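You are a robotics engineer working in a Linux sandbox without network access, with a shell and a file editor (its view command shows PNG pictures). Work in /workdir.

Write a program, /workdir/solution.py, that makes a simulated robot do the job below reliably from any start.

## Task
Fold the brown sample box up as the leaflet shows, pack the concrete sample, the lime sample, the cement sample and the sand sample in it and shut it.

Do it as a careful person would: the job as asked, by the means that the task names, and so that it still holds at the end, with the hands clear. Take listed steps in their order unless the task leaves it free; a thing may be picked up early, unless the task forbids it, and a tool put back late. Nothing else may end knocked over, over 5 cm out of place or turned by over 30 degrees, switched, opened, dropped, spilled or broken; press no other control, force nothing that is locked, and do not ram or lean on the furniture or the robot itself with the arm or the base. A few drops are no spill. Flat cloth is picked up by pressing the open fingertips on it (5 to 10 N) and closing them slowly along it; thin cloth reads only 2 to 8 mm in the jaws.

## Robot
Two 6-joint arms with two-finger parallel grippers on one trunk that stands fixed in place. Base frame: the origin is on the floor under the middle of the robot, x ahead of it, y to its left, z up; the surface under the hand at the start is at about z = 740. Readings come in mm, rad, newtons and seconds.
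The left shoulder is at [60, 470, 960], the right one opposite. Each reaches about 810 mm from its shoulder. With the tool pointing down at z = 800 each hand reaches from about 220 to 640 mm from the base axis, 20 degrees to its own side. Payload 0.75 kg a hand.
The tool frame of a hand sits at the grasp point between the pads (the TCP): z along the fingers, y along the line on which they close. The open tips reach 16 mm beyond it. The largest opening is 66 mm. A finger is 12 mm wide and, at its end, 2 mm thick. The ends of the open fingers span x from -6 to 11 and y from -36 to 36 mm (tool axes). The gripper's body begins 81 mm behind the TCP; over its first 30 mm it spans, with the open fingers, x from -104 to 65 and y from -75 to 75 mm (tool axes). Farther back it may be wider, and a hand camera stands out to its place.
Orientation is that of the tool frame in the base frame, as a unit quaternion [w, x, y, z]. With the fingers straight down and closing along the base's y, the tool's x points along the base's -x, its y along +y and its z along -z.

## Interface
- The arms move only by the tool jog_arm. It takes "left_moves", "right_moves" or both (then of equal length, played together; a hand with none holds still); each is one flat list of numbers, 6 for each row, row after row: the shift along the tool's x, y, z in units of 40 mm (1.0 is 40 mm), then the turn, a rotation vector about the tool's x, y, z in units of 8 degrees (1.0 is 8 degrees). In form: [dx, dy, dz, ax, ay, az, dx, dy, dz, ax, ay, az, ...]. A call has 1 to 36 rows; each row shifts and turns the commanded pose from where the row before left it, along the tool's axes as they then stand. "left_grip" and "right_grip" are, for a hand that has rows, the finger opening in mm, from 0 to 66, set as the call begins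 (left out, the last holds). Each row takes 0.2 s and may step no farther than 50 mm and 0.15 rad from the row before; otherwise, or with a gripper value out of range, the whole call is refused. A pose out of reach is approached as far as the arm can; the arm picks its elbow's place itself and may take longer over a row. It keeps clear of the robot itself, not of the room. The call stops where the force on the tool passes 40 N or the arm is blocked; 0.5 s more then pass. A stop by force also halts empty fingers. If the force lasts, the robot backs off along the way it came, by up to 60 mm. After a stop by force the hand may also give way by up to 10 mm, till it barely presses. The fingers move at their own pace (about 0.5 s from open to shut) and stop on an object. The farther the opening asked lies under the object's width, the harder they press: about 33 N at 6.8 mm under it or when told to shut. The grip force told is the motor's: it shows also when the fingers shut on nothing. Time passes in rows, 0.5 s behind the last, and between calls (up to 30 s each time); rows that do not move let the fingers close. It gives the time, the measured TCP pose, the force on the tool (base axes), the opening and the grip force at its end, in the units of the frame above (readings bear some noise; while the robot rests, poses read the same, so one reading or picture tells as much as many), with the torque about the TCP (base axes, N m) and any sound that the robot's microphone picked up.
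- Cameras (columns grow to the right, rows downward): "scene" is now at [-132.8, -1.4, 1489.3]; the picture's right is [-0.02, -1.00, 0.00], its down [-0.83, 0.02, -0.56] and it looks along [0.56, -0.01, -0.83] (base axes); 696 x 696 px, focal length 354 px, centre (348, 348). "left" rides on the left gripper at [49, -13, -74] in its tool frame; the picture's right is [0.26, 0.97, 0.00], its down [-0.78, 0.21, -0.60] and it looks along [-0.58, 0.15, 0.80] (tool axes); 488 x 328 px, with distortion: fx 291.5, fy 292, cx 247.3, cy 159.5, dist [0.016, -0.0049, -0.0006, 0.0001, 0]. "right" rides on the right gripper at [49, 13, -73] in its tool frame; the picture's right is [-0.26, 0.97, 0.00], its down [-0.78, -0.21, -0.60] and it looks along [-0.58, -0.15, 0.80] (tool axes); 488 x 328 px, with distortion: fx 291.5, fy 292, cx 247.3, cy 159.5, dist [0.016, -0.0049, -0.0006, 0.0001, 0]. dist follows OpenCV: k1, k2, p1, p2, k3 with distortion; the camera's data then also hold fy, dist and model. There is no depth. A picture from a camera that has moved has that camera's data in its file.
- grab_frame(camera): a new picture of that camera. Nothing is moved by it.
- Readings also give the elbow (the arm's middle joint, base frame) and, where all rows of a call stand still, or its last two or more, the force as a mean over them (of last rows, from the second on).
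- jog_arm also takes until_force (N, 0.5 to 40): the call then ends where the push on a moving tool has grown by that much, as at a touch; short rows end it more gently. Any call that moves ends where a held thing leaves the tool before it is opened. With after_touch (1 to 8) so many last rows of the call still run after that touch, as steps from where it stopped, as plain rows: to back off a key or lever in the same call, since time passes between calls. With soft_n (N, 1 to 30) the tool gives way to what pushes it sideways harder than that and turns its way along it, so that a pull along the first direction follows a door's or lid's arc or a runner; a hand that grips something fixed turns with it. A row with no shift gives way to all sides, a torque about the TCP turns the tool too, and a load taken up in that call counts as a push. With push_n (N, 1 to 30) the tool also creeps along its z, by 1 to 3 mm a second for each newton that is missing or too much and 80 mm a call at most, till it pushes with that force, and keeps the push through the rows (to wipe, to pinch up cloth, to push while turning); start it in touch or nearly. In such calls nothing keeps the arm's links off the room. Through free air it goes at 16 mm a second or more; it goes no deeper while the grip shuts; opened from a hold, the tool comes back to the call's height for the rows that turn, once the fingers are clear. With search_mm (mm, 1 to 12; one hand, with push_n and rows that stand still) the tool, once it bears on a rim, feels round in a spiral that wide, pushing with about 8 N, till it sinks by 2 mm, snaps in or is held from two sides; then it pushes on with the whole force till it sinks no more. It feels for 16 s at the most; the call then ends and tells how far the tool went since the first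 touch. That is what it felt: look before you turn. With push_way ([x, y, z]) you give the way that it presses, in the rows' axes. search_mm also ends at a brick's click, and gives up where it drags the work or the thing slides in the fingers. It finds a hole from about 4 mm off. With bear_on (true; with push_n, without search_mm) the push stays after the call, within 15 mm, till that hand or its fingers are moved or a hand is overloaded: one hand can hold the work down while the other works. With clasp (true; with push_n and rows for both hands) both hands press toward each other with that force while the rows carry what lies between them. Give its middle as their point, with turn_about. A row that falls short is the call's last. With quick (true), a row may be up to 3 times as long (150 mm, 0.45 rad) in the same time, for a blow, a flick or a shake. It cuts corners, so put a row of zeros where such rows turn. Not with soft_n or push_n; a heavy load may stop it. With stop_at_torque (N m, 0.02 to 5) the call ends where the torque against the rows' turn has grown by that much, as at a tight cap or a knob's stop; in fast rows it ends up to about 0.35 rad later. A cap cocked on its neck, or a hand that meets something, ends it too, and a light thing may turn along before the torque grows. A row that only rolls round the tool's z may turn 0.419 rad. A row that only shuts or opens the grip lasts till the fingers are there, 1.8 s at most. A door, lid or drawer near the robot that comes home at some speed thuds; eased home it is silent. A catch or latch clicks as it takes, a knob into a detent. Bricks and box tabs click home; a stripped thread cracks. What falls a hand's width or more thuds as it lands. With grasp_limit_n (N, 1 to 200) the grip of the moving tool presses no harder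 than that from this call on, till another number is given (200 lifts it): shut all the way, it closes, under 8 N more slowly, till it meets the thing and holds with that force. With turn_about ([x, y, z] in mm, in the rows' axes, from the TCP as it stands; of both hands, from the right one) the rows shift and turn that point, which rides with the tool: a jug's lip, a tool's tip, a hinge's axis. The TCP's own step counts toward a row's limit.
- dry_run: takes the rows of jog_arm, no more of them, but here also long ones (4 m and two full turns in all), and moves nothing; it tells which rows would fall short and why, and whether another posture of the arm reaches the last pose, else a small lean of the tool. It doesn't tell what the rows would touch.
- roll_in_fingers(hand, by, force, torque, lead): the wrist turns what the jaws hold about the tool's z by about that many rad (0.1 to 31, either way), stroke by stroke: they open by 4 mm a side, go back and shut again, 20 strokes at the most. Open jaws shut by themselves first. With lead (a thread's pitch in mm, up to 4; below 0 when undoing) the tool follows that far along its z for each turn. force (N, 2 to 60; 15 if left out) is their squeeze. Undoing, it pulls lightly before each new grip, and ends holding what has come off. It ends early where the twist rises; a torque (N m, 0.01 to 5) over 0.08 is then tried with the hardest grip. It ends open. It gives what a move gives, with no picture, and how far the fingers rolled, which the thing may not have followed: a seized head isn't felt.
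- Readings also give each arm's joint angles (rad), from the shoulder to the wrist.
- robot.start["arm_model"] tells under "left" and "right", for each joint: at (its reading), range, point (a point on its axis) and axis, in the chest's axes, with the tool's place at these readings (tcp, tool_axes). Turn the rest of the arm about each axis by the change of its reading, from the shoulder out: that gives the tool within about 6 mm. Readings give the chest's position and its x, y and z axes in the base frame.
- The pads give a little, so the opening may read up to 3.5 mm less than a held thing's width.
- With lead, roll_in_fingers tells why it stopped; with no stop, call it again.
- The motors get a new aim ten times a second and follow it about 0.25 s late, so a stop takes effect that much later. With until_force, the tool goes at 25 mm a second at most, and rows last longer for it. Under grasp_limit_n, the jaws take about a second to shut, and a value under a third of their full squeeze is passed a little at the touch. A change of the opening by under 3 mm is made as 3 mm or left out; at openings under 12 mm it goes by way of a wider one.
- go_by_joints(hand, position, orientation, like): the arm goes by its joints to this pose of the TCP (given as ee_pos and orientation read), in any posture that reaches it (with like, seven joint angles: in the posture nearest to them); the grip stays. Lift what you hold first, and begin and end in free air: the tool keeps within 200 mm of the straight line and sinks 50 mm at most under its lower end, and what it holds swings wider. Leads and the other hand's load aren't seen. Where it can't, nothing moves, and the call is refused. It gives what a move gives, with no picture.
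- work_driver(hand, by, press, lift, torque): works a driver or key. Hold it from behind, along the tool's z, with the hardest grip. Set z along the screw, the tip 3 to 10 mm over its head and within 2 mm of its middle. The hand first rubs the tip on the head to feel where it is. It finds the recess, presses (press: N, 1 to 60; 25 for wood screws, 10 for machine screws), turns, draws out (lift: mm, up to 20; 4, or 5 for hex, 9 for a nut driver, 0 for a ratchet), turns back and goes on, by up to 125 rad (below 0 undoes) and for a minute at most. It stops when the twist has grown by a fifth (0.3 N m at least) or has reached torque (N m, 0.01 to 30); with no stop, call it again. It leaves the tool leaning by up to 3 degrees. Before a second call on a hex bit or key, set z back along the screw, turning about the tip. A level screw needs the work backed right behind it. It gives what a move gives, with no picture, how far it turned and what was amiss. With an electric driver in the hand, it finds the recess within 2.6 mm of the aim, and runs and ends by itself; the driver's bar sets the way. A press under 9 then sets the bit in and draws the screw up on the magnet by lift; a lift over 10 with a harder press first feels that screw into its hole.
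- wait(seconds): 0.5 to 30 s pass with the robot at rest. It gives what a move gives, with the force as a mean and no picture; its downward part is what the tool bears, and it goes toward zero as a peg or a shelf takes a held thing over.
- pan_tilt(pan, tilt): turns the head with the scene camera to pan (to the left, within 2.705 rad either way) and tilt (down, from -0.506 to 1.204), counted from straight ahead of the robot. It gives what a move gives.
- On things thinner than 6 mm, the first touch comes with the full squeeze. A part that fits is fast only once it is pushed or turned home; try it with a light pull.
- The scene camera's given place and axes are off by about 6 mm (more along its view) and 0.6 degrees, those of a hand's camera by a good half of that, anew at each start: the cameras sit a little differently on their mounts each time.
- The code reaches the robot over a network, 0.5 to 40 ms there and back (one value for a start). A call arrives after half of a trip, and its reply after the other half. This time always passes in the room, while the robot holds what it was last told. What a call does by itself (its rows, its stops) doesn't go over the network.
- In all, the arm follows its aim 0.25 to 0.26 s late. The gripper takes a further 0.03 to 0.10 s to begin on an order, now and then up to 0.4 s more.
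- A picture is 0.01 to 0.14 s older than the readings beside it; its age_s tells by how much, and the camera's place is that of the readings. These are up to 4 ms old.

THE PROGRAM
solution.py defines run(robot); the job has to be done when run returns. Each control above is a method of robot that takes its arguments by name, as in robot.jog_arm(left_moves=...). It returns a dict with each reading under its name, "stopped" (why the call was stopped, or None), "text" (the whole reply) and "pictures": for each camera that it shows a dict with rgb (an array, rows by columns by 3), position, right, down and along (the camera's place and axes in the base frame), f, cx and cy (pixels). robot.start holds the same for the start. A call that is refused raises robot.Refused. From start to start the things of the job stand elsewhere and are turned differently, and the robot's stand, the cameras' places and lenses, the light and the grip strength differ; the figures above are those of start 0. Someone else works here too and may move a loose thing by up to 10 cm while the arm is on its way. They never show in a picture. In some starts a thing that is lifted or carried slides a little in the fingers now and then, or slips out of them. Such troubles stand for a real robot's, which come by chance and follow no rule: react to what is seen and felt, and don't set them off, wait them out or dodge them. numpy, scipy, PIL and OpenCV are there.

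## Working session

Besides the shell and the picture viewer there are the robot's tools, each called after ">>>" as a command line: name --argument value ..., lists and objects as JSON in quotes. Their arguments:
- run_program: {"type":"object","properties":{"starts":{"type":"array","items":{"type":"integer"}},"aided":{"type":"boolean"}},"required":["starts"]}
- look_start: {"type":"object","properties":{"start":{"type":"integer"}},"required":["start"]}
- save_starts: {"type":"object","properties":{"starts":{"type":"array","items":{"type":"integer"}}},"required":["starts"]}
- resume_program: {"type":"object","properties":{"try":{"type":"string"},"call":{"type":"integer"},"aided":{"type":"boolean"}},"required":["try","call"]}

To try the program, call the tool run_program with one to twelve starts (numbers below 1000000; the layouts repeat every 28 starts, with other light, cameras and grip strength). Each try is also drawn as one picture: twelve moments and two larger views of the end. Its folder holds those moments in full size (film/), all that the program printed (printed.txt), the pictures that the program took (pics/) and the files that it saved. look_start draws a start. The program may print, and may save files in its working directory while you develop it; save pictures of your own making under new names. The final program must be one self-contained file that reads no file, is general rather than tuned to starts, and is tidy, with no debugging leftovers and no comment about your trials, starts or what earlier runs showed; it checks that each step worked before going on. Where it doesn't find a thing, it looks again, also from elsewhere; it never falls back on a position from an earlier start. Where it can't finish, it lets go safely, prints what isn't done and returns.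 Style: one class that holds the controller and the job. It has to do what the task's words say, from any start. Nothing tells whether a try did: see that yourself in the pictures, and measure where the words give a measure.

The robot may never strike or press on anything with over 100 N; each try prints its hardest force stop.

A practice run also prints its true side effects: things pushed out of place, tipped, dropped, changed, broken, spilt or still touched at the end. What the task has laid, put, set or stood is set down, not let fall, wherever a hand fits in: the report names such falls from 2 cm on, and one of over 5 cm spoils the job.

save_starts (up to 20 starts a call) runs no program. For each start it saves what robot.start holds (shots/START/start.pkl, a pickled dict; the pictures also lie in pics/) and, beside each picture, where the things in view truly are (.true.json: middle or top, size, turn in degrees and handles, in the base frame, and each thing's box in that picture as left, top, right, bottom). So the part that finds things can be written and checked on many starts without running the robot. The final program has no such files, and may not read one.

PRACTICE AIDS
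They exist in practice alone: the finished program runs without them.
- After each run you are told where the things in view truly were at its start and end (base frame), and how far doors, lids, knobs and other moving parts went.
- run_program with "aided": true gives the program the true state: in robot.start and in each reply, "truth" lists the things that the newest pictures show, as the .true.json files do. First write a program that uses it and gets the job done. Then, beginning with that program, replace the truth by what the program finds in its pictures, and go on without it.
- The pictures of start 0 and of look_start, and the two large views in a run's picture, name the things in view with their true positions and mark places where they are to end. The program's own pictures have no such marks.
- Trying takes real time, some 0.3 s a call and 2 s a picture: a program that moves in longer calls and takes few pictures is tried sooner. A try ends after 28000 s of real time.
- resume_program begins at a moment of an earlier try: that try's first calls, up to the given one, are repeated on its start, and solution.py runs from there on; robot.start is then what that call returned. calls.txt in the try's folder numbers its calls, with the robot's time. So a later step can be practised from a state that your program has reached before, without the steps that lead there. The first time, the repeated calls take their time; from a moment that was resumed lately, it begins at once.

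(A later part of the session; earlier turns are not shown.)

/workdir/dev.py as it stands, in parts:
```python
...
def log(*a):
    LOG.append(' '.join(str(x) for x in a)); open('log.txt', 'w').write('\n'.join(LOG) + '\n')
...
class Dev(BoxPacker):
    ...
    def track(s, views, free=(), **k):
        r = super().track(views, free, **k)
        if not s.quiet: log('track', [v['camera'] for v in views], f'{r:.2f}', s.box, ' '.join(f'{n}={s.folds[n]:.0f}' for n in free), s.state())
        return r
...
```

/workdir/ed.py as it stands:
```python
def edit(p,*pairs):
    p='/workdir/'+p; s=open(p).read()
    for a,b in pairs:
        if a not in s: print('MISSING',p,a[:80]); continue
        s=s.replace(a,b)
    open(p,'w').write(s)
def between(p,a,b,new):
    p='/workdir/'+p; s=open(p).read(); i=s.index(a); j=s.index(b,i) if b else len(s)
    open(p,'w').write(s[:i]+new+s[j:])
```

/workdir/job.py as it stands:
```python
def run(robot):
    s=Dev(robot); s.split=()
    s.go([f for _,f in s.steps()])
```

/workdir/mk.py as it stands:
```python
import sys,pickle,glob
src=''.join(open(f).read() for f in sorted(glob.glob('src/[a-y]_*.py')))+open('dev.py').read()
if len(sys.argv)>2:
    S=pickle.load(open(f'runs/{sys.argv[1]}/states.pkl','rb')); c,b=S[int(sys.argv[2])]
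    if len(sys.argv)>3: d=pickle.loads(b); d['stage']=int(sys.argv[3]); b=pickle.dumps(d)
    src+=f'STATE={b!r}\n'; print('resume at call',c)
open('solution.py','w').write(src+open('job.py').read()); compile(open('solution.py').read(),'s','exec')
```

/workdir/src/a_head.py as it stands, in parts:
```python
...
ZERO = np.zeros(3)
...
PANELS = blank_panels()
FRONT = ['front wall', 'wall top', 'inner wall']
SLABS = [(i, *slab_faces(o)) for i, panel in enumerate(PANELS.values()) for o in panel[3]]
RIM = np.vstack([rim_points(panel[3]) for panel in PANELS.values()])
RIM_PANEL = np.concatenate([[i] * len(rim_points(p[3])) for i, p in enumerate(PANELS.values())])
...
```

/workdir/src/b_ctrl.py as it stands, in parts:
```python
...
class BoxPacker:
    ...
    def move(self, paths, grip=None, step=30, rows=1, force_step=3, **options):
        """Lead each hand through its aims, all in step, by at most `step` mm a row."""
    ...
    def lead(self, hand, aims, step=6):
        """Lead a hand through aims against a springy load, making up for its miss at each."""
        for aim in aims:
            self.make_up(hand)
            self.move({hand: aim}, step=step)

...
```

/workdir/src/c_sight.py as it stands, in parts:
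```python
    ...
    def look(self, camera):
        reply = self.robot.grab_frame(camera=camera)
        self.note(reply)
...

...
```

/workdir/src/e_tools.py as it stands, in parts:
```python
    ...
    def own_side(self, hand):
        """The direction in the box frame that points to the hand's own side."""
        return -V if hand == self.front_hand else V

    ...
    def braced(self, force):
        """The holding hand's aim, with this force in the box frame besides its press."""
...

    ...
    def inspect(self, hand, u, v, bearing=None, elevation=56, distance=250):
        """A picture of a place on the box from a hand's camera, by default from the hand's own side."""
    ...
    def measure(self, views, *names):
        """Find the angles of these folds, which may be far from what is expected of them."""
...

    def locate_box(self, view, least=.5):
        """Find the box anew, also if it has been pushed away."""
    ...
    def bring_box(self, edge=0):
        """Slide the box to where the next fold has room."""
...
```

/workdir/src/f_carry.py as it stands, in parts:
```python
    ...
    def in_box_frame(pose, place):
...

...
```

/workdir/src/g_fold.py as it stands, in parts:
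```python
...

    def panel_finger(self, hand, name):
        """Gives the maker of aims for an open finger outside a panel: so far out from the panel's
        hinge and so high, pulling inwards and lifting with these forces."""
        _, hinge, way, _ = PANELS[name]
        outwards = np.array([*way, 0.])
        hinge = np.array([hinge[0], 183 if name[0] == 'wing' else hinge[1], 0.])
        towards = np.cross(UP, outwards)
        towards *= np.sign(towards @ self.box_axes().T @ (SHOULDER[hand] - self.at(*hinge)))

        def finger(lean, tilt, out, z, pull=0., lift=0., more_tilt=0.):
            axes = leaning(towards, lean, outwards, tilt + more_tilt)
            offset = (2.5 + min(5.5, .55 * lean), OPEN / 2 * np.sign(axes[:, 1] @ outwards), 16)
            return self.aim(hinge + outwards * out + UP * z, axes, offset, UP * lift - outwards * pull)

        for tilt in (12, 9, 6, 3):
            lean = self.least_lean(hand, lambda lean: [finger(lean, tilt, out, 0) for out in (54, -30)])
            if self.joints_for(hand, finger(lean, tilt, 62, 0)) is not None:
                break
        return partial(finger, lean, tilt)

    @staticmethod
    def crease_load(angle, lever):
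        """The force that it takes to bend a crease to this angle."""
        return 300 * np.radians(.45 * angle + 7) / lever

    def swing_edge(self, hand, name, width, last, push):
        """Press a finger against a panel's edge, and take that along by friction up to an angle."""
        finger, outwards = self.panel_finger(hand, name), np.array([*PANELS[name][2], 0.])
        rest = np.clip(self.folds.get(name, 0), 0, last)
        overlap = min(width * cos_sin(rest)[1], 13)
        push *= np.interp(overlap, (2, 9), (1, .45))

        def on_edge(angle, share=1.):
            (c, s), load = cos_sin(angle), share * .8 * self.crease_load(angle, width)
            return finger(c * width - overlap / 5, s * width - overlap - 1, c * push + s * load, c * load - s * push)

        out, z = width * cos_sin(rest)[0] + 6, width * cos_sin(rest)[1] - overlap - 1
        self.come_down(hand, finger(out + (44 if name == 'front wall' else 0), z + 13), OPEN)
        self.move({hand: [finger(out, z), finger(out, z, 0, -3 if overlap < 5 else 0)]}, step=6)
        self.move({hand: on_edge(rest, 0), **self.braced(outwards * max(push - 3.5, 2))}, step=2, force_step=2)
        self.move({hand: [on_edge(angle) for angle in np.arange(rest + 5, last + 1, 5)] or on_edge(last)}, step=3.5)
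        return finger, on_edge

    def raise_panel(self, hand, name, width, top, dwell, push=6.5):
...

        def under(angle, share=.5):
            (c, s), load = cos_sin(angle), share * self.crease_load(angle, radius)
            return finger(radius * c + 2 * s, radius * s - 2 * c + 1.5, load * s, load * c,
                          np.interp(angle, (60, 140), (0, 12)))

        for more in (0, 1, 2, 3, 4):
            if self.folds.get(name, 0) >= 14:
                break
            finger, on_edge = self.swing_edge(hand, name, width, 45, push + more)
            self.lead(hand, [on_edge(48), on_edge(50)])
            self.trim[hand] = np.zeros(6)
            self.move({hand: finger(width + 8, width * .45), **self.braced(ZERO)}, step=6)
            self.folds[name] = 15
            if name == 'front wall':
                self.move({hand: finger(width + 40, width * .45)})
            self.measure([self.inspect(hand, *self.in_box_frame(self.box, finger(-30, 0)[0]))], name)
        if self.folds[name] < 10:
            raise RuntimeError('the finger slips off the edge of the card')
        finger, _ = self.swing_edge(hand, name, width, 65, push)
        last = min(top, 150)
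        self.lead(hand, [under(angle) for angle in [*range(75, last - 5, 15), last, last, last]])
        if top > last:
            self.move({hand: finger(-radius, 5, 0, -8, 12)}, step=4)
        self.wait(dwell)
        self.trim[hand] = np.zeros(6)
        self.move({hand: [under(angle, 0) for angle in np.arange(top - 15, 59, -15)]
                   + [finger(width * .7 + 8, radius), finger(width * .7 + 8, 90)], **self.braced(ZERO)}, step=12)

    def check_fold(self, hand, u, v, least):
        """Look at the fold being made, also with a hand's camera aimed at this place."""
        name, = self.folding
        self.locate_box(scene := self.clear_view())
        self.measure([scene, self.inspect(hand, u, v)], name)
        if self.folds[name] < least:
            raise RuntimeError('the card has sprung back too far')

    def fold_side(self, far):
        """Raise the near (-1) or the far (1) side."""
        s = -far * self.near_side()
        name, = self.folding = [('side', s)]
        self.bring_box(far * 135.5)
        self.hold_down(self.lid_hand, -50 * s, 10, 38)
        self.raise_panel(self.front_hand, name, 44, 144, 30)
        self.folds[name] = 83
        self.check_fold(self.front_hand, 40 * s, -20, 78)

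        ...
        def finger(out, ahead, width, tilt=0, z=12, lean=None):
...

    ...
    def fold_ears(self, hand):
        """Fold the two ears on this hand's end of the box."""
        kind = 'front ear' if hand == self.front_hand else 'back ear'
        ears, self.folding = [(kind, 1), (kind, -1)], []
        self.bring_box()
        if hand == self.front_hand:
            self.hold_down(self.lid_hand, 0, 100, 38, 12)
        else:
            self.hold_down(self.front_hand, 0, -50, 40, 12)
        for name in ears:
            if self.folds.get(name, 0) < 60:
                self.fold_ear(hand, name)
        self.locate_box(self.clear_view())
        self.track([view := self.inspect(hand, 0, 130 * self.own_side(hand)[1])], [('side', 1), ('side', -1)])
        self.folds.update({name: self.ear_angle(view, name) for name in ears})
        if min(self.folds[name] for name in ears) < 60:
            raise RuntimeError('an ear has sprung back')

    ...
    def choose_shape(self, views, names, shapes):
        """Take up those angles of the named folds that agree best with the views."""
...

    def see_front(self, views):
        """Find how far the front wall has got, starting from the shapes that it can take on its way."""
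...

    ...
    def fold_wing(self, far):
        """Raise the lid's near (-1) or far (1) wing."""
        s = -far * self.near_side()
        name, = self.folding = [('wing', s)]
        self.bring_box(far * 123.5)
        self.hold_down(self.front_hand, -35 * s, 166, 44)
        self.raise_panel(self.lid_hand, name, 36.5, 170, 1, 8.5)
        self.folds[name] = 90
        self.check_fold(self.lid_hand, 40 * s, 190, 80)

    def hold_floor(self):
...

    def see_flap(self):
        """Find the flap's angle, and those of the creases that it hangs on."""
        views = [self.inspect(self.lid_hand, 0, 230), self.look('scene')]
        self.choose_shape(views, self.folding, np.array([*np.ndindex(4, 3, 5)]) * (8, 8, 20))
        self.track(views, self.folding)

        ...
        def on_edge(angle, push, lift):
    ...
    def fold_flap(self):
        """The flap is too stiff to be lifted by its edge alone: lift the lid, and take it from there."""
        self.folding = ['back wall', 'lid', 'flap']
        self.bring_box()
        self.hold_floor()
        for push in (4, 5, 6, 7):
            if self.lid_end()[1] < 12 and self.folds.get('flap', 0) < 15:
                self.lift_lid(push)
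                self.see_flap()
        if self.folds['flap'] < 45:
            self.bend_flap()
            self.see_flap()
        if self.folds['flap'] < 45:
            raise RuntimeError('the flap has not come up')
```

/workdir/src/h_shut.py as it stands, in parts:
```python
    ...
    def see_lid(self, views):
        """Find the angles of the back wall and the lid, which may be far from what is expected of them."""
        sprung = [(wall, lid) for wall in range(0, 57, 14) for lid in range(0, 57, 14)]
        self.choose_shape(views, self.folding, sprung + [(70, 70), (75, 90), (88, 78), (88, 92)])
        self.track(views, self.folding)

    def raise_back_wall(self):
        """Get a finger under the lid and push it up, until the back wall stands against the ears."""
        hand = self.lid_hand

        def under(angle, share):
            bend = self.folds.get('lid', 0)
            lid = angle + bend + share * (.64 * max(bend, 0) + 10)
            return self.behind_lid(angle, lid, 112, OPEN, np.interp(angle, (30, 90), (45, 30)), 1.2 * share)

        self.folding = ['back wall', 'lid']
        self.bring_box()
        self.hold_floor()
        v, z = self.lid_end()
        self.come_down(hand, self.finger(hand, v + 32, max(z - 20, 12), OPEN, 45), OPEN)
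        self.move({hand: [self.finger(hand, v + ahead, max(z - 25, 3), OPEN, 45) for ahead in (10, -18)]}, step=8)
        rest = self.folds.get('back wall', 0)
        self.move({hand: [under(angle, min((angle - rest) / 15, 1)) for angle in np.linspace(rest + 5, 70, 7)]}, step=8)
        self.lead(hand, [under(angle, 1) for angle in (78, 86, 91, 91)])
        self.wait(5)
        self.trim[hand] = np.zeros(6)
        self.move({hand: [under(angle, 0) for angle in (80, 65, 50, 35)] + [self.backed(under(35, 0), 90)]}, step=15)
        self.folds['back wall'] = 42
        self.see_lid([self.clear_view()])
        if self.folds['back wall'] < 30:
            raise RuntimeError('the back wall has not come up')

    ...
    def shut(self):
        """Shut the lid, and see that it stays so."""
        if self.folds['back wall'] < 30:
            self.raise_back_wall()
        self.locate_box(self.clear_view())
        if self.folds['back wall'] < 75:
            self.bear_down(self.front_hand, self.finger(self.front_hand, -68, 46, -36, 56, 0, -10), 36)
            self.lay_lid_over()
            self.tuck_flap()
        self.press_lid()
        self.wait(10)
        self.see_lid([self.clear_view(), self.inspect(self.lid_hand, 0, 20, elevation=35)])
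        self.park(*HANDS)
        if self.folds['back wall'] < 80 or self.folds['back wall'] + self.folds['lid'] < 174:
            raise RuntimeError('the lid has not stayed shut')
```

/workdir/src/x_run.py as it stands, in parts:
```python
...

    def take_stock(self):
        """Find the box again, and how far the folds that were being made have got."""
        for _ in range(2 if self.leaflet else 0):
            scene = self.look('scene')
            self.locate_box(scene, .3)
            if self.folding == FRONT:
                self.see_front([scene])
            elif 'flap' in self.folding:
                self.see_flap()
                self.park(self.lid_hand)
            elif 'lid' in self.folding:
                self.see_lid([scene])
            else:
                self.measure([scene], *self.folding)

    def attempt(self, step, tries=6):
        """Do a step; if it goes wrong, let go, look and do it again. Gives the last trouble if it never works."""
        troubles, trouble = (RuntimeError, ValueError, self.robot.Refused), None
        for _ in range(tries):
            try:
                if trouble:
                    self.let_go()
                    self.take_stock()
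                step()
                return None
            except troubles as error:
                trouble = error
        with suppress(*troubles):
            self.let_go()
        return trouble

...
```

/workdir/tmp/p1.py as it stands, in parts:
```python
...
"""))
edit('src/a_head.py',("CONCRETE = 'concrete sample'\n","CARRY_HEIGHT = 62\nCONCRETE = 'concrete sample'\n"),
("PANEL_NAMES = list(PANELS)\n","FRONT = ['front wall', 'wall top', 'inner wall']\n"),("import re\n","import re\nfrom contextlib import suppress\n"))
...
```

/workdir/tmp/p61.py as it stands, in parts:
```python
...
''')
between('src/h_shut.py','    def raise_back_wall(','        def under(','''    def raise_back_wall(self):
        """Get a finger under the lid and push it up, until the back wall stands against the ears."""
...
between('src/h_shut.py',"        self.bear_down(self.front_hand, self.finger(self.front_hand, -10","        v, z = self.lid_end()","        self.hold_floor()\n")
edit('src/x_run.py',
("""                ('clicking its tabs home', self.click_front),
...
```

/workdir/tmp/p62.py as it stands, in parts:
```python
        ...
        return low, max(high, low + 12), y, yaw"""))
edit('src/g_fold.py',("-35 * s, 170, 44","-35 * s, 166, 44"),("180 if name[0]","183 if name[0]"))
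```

View /workdir/runs/056_start1/film.png

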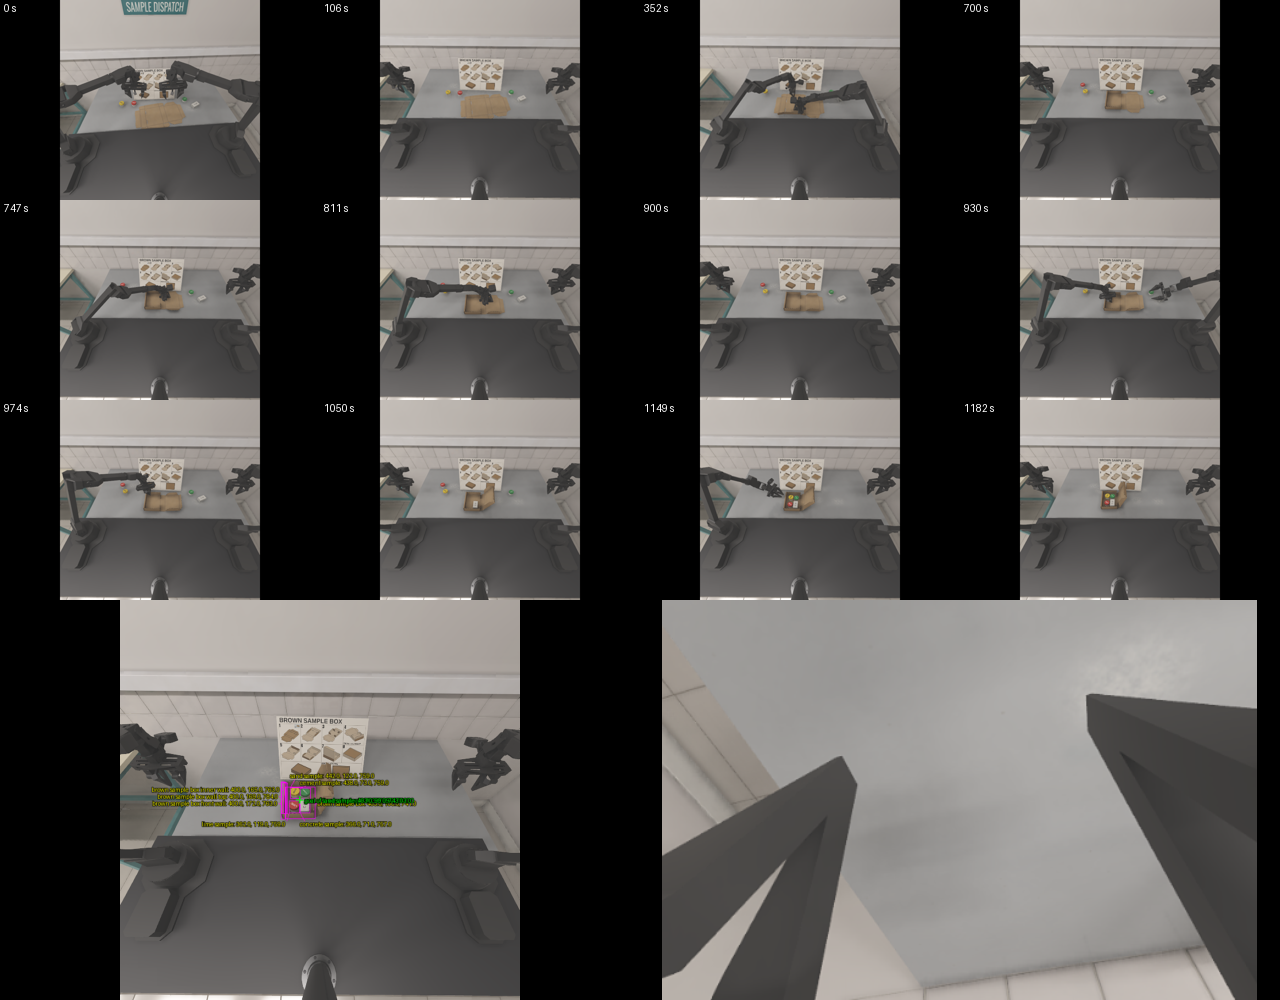

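```bash
cd /workdir; cat > tmp/p63.py <<'E'
from ed import *
edit('src/g_fold.py',
("""        return 300 * np.radians(.45 * angle + 7) / lever""","""        return (1.2 * angle + 18) / lever"""),
("push *= np.interp(overlap, (2, 9), (1, .45))","push *= np.interp(overlap, (2, 6, 11), (1, .5, .25))"),
("share * .8 * self.crease_load(angle, width)","share * 1.25 * self.crease_load(angle, width)"),
("        return finger, on_edge\n","        return finger\n"),
("def under(angle, share=.5):","def under(angle, share=1):"),
("""            finger, on_edge = self.swing_edge(hand, name, width, 45, push + more)
            self.lead(hand, [on_edge(48), on_edge(50)])
            self.trim[hand] = np.zeros(6)
            self.move({hand: finger(width + 8, width * .45), **self.braced(ZERO)}, step=6)
            self.folds[name] = 15
            if name == 'front wall':
                self.move({hand: finger(width + 40, width * .45)})
            self.measure([self.inspect(hand, *self.in_box_frame(self.box, finger(-30, 0)[0]))], name)
""","""            finger = self.swing_edge(hand, name, width, 50 if self.folds.get(name, 0) > 5 else 45, push + more)
            away = (width + 40, 20) if name == 'front wall' else (width + 8, width + 4)
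            self.move({hand: finger(*away), **self.braced(ZERO)}, step=6)
            self.folds[name] = 15
            self.measure([self.inspect_panel(hand, name)], name)
"""),
("""        finger, _ = self.swing_edge(hand, name, width, 65, push)
        last = min(top, 150)
        self.lead(hand, [under(angle) for angle in [*range(75, last - 5, 15), last, last, last]])
        if top > last:
            self.move({hand: finger(-radius, 5, 0, -8, 12)}, step=4)
""","""        finger = self.swing_edge(hand, name, width, 65, push)
        self.lead(hand, [under(angle) for angle in [*range(75, top - 5, 15), top, top]])
        if top > 160:
            self.move({hand: finger(-radius, 5, 2, -12, 12)}, step=4)
"""),
("""        _, hinge, way, _ = PANELS[name]
        outwards = np.array([*way, 0.])
        hinge = np.array([hinge[0], 180 if name[0] == 'wing' else hinge[1], 0.])
""".replace('180','183'),"""        hinge, outwards = self.hinge_of(name)
"""),
("""    def panel_finger(""","""    @staticmethod
    def hinge_of(name):
        \"\"\"The middle of a flat panel's hinge, and the way out from it.\"\"\"
        _, (u, v), way, _ = PANELS[name]
        return np.array([u, 183 if name[0] == 'wing' else v, 0.]), np.array([*way, 0.])

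    def inspect_panel(self, hand, name):
        \"\"\"A picture of a panel from a little inside, so that its edge stands against the table.\"\"\"
        hinge, outwards = self.hinge_of(name)
        way = self.own_side(hand) - .4 * outwards * U
        return self.inspect(hand, *(hinge + 25 * self.own_side(hand))[:2], np.degrees(np.arctan2(way[1], way[0])))

    def panel_finger("""),
("self.panel_finger(hand, name), np.array([*PANELS[name][2], 0.])","self.panel_finger(hand, name), self.hinge_of(name)[1]"),
("""    def check_fold(self, hand, u, v, least):
        \"\"\"Look at the fold being made, also with a hand's camera aimed at this place.\"\"\"
        name, = self.folding
""","""    def check_fold(self, hand, name, least):
"""),
("self.measure([scene, self.inspect(hand, u, v)], name)","self.measure([scene, self.inspect_panel(hand, name)], name)"),
("self.check_fold(self.front_hand, 40 * s, -20, 78)","self.check_fold(self.front_hand, name, 78)"),
("self.check_fold(self.lid_hand, 40 * s, 190, 80)","self.check_fold(self.lid_hand, name, 88)"),
("name, 36.5, 170, 1, 8.5)","name, 36.5, 168, 2, 8.5)"),
)
between('src/x_run.py','    def take_stock(','    def attempt(','''    def see_folding(self, scene):
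        """Find how far the folds that are being made have got."""
        if self.folding == FRONT:
            self.see_front([scene])
        elif self.folding == BACK:
            self.see_lid([scene])
        else:
            self.measure([scene], *self.folding)

    def take_stock(self):
        """After a mishap: find the box again, whose shape may have changed too."""
        scene, box, folds, found = self.look('scene'), self.box, self.folds, []
        for angles in [(), ()] + [(40, 10), (70, 30), (80, 70), (88, 92)] * (self.folding == BACK):
            if angles:
                self.box, self.folds = box, folds | dict(zip(BACK, angles))
            self.locate_box(scene, 0)
            self.see_folding(scene)
            found.append((self.track([scene]), self.box, dict(self.folds)))
            if found[-1][0] > .85:
                break
        _, self.box, self.folds = max(found, key=lambda item: item[0])

''')
edit('src/x_run.py',("""                    self.take_stock()
""","""                if trouble and self.leaflet:
                    self.take_stock()
"""))
edit('src/a_head.py',("FRONT = ['front wall', 'wall top', 'inner wall']\n","FRONT = ['front wall', 'wall top', 'inner wall']\nBACK = ['back wall', 'lid']\n"))
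edit('src/g_fold.py',("self.folding = ['back wall', 'lid', 'flap']","self.folding = BACK + ['flap']"),
("""        self.bring_box()
        self.hold_floor()
        for push""","""        self.bring_box()
        self.hold_floor()
        if 'flap' in self.folds:
            self.see_flap()
        for push"""))
edit('src/h_shut.py',("self.folding = ['back wall', 'lid']","self.folding = BACK"),("self.choose_shape(views, self.folding, sprung + [","self.choose_shape(views, BACK, sprung + [(70, 30), "),("self.track(views, self.folding)","self.track(views, BACK)"),
("if self.folds['back wall'] < 75:","if self.folds['back wall'] + self.folds['lid'] < 160:"))
E
PYTHONPATH=. python3 tmp/p63.py; python3 mk.py; N=1 python3 mock.py 1 13 5| sed "s/'[0-9a-z_]* q4': '[-0-9./]*',\? \?//g"; python3 mk.py 055_start1 7 6
cat > v.sh <<'E'
#!/bin/bash
# v.sh RUN_start [exclude-regex]: compact log
cd /workdir; sed 's/  */ /g' runs/$1/log.txt | grep -v "^track \['scene'\] [01]\.[0-9]* \[[^]]*\] *$" | grep -v "${2:-carry\|slide_box\|lift_off\|let_go}" | sed 's/; the commanded.*//; s/ (the readings.*//' | cut -c1-${W:-140}
E
chmod +x v.sh
```

```text
1 t=1054 {'1carry room': 0, '10carry room': 0, } === stage 12 after call 547
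13 t=925 {'6swing_edge hands': 9, } === stage 12 after call 465
5 t=1050 {} === stage 12 after call 557
resume at call 425
```

>>> resume_program --try "055_start1" --call 425 --aided true

```text
start 1: the program ran to its end; ended at 1248 s after 321 calls; force stops 0; side effects: none; picture: runs/057_start1/film.png
truly, at the start (base frame, mm): brown sample box middle [339.0, 13.0, 741.0], turned -172.0 degrees; concrete sample middle [426.0, -399.0, 754.0], turned -64.0 degrees; brown sample box inside top [339.0, 11.0, 743.0], turned -172.0 degrees; lime sample middle [482.0, 200.0, 756.0], turned 79.0 degrees; cement sample middle [499.0, -310.0, 756.0], turned 121.0 degrees; sand sample middle [489.0, 318.0, 756.0], turned -123.0 degrees; brown sample box front wall middle [326.0, 105.0, 741.0], turned to -0.0 degrees (shut 90.0, open 0.0); brown sample box wall top middle [322.0, 130.0, 741.0], turned to -0.0 degrees (shut 90.0, open 0.0); brown sample box inner wall middle [319.0, 154.0, 741.0], turned to 0.0 degrees (shut 90.0, open 0.0); brown sample box left front ear middle [437.0, 123.0, 741.0], turned to -0.0 degrees (shut 90.0, open 0.0); brown sample box right front ear middle [214.0, 92.0, 741.0], turned to -0.0 degrees (shut 90.0, open 0.0); brown sample box left side middle [451.0, 29.0, 741.0], turned to 0.0 degrees (shut 90.0, open 0.0); brown sample box right side middle [227.0, -3.0, 741.0], turned to 0.0 degrees (shut 90.0, open 0.0); brown sample box right back ear middle [240.0, -95.0, 741.0], turned to 0.0 degrees (shut 90.0, open 0.0); brown sample box right lid wing middle [262.0, -184.0, 741.0], turned to 0.0 degrees (shut 90.0, open 0.0); brown sample box back wall middle [352.0, -79.0, 741.0], turned to -0.0 degrees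 (shut 90.0, open 0.0)
truly, at the end (base frame, mm): sand sample middle [414.0, 104.0, 759.0], turned 165.0 degrees; brown sample box wall top middle [375.0, 148.0, 784.0], turned to 91.7 degrees (shut 90.0, open 0.0); brown sample box inner wall middle [375.0, 144.0, 763.0], turned to 87.4 degrees (shut 90.0, open 0.0)
truly, parts that move: brown sample box front wall turns from 90 (shut) to 0 (open) degrees: -0 at the start, -0 to 89.3 on the way, 89.3 at the end; brown sample box wall top turns from 90 (shut) to 0 (open) degrees: -0 at the start, -0 to 92.1 on the way, 91.7 at the end; brown sample box inner wall turns from 90 (shut) to 0 (open) degrees: 0 at the start, 0 to 87.4 on the way, 87.4 at the end; brown sample box left front ear turns from 90 (shut) to 0 (open) degrees: -0 at the start, -0 to -0 on the way, -0 at the end; brown sample box right front ear turns from 90 (shut) to 0 (open) degrees: -0 at the start, -0 to -0 on the way, -0 at the end; brown sample box left side turns from 90 (shut) to 0 (open) degrees: 0 at the start, 0 to 89.4 on the way, 89.3 at the end; brown sample box right side turns from 90 (shut) to 0 (open) degrees: 0 at the start, 0 to 91.2 on the way, 90.9 at the end; brown sample box right back ear turns from 90 (shut) to 0 (open) degrees: 0 at the start, 0 to 92.3 on the way, 89.3 at the end
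```

```bash
cd /workdir; ./v.sh 057_start1 "carry\|slide_box\|lift_off\|let_go\|bend_flap\|lift_lid"
```

```text
=== stage 6 after call 425
[710] bear_down l(-36,164,2)e(-1,-2,0)w0F(-4,7,18) box(401,60,179.0,t0) 
travel box(401,61,179.0,t0) 
[718] swing_edge r(129,180,0)e(-1,-3,1)F(1,1,8) 
[720] swing_edge r(121,183,0)e(-3,0,1)F(23,6,8) l(-33,163,3)e(2,-3,0)w0F(-10,3,19) box(400,61,180.0,t0) 
[722] swing_edge r(111,185,22)e(-2,2,-3)F(16,2,1) box(399,61,-179.0,t0) W+=37 
[724] raise_panel r(132,184,39)e(0,1,-1) l(-35,162,3)e(0,-5,0)w0F(2,-3,25) W+=14 
track ['right'] 1.05 [ 404.5 61.2 -179. ] ('wing', 1)=12 
[741] swing_edge r(129,184,1)e(1,1,2) 
[742] swing_edge r(119,186,0)e(-2,3,1)F(13,7,7) l(-32,164,2)e(0,-5,-1)w0F(0,-4,23) 
[744] swing_edge r(111,186,16)e(1,3,-3)F(11,2,-3) W+=42 
[746] raise_panel r(132,185,40)e(1,2,-1) l(-32,165,2)e(0,-4,-1)w0F(0,-1,25) W+=19 
track ['right'] 1.06 [ 404.1 61.3 -178.8] ('wing', 1)=19 
[763] swing_edge r(127,184,0)e(0,1,1) 
[764] swing_edge r(116,185,0)e(-3,2,1)F(8,6,5) l(-32,164,2)e(0,-4,0)w0F(-1,-1,22) 
[767] swing_edge r(95,186,19)e(-6,3,-1)F(5,0,-5) W+=72 
[768] lead r(91,187,21)e(-4,4,-2)F(0,-8,-8) W+=79 
[768] lead r(84,188,25)e(-5,5,0)F(0,-7,-6) W+=100 
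[769] lead r(78,187,26)e(-5,4,1)F(1,-5,-5) W+=112 
[770] lead r(72,187,25)e(-5,4,2)F(4,2,6) W+=122 
[772] lead r(71,184,19)e(0,1,0)F(0,-2,6) W+=133 
[772] lead r(72,183,14)e(4,0,-1)F(3,3,8) W+=142 
[773] lead r(71,181,6)e(6,-2,-3)F(2,6,10) W+=168 
[774] lead r(71,181,6)e(6,-2,-3)F(4,5,4) 
[775] raise_panel r(71,180,5)e(7,-3,0)F(7,7,18) W+=172 
wait2 
[782] raise_panel r(123,187,82)e(2,4,-8) l(-32,165,3)e(0,-4,0)w0F(3,-3,24) W+=99 
track ['scene', 'right'] 0.99 [ 401.7 63.8 -178.7] ('wing', 1)=105 
=== stage 7 after call 481
[824] bear_down l(36,166,3)e(1,0,0)w0F(-1,4,19) S+=91 
[833] swing_edge r(-130,185,-2)e(0,2,-1)F(-2,0,8) 
[835] swing_edge r(-122,182,2)e(1,-1,3)F(-28,-7,-4) l(36,166,3)e(0,0,0)w0F(12,-2,26) W-=5 
[837] swing_edge r(-107,184,27)e(6,1,3)F(-19,-2,5) box(351,64,-180.0,t0) W-=55 
[839] raise_panel r(-131,185,40)e(0,2,0) l(38,166,2)e(2,0,-1)w0F(0,3,20) W-=24 
track ['right'] 1.00 [ 354.2 63.6 -179.6] ('wing', -1)=20 
[857] swing_edge r(-131,183,4)e(-4,0,5) 
[859] swing_edge r(-116,181,-1)e(2,-2,0)F(-10,-6,-4) l(36,166,3)e(2,0,0)w0F(5,1,24) 
[861] swing_edge r(-94,180,20)e(6,-3,0)F(-15,-7,-3) W-=78 
[862] lead r(-90,179,27)e(5,-4,3)F(3,8,0) W-=90 
[863] lead r(-85,179,27)e(4,-4,2)F(2,8,1) W-=101 
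[864] lead r(-76,178,24)e(7,-5,-1)F(3,6,3) W-=119 
[865] lead r(-72,178,22)e(5,-5,-1)F(4,6,4) W-=130 
[866] lead r(-67,178,18)e(4,-5,-2)F(6,4,4) W-=143 
[867] lead r(-68,185,12)e(-1,2,-3)F(-3,-3,7) W-=152 
[868] lead r(-74,189,6)e(-9,6,-2)F(-1,-3,8) W-=159 
[868] lead r(-73,191,6)e(-9,8,-2)F(-8,-7,2) W-=161 
[869] raise_panel r(-73,191,3)e(-9,8,-2)F(0,-1,12) W-=172 
wait2 
[876] raise_panel r(-118,188,75)e(2,5,-15) l(36,165,3)e(2,0,0)w0F(2,0,21) box(351,65,-180.0,t0) W-=99 
track ['scene', 'right'] 0.99 [ 350.1 66.7 -178.9] ('wing', -1)=100 
=== stage 8 after call 539
[919] bear_down l(1,-12,2)e(1,-2,-1)w0F(3,0,20) 
track ['right', 'scene'] 1.01 [ 386.4 67.1 -180.3] back wall=-0 lid=11 flap=10 
come_down box(382,68,180.0,t0) 
[953] lead r(0,244,21)e(0,1,-1)w2 fl=109 
[954] lead r(0,244,21)e(0,1,-1)w2 
wait10 fl=110 
track ['right', 'scene'] 1.02 [ 386.3 67.6 -180.6] back wall=-1 lid=10 flap=60 
=== stage 9 after call 590
[988] bear_down l(-2,-12,3)e(-2,-2,0)w0F(1,3,17) box(381,70,180.0,t0) 
[995] raise_back_wall r(-2,230,5)e(-2,2,2) 
[1002] raise_back_wall r(0,77,153)e(0,2,0)F(5,7,0) lid=36 bw=62 
[1004] lead r(1,54,150)e(1,0,-2)F(6,10,0) bw=71 
[1005] lead r(0,33,148)e(0,0,0)F(6,9,0) bw=78 
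[1006] lead r(-1,22,145)e(-1,1,0)F(8,11,0) bw=83 
[1007] lead r(0,22,145)e(0,1,0)F(9,14,3) lid=35 
wait5 
[1017] raise_back_wall r(4,251,163)e(4,2,-6) bw=39 lid=16 
track ['scene'] 0.87 [ 384.1 71.7 -180.5] back wall=37 lid=18 
=== stage 10 after call 616
settle box(380,71,180.0,t0) 
=== stage 11 after call 702
[1164] bear_down l(3,-69,44)e(3,-1,-2)w39F(2,1,18) 
[1177] lay_lid_over r(7,27,80)e(7,-1,-5)F(6,7,4) box(381,71,180.0,t0) bw=91 lid=51 
[1178] lead r(2,74,35)e(2,2,-3)F(6,8,3) lid=54 
[1179] lead r(-1,74,36)e(-1,2,-2)F(7,10,3) lid=62 
[1179] lead r(-2,73,38)e(-2,1,0)F(6,10,2) lid=67 
[1180] lead r(-3,74,40)e(-3,2,2)F(8,15,6) lid=68 
[1181] lead r(-3,74,40)e(-3,2,2)F(8,18,7) 
track ['scene'] 1.01 [ 384.8 71.6 -180.3] lid=69 
[1184] tuck_flap l(-2,-76,74)e(-2,-2,0)w36 box(377,78,178.0,t0) fl=74 
settle fl=75 
[1188] tuck_flap l(-4,-63,65)e(-4,-5,-1)w37F(4,-16,4) r(3,65,40)e(3,-7,2)F(4,19,6) box(376,79,178.0,t0) fl=114 
[1189] tuck_flap l(2,-64,45)e(2,-6,-7)w37F(3,-15,3) r(2,63,40)e(2,-9,2)F(8,24,6) box(377,81,179.0,t0) fl=121 lid=78 
[1190] tuck_flap l(5,-67,45)e(5,-1,-7)w36 r(2,66,40)e(2,-6,2)F(6,9,4) box(376,80,179.0,t0) fl=107 lid=83 
[1192] tuck_flap l(3,-88,85)e(3,2,0)w36 lid=84 fl=92 
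travel box(376,81,179.0,t0) 
[1197] lead l(-1,-51,55)e(-1,-3,-3)w0F(0,-1,3) fl=90 lid=89 
[1198] lead l(0,-49,49)e(0,-1,-1)w0F(2,-2,2) fl=88 lid=91 
[1199] lead l(1,-49,46)e(1,-1,-1)w0F(4,-3,3) fl=87 lid=93 
[1200] lead l(-2,-47,48)e(-2,1,0)w0F(0,-1,1) 
wait20 
[1223] press_lid r(-1,97,97)e(-1,-3,-3) box(375,80,180.0,t0) fl=86 lid=94 
wait10 
track ['scene', 'right'] 1.00 [ 377.3 80.4 -180.1] back wall=86 lid=92 bw=87 
=== stage 12 after call 746
```

```bash
cd /workdir; python3 tmp/show.py 057_start1 735 750; python3 mk.py
```

```text
[742, 745]
```

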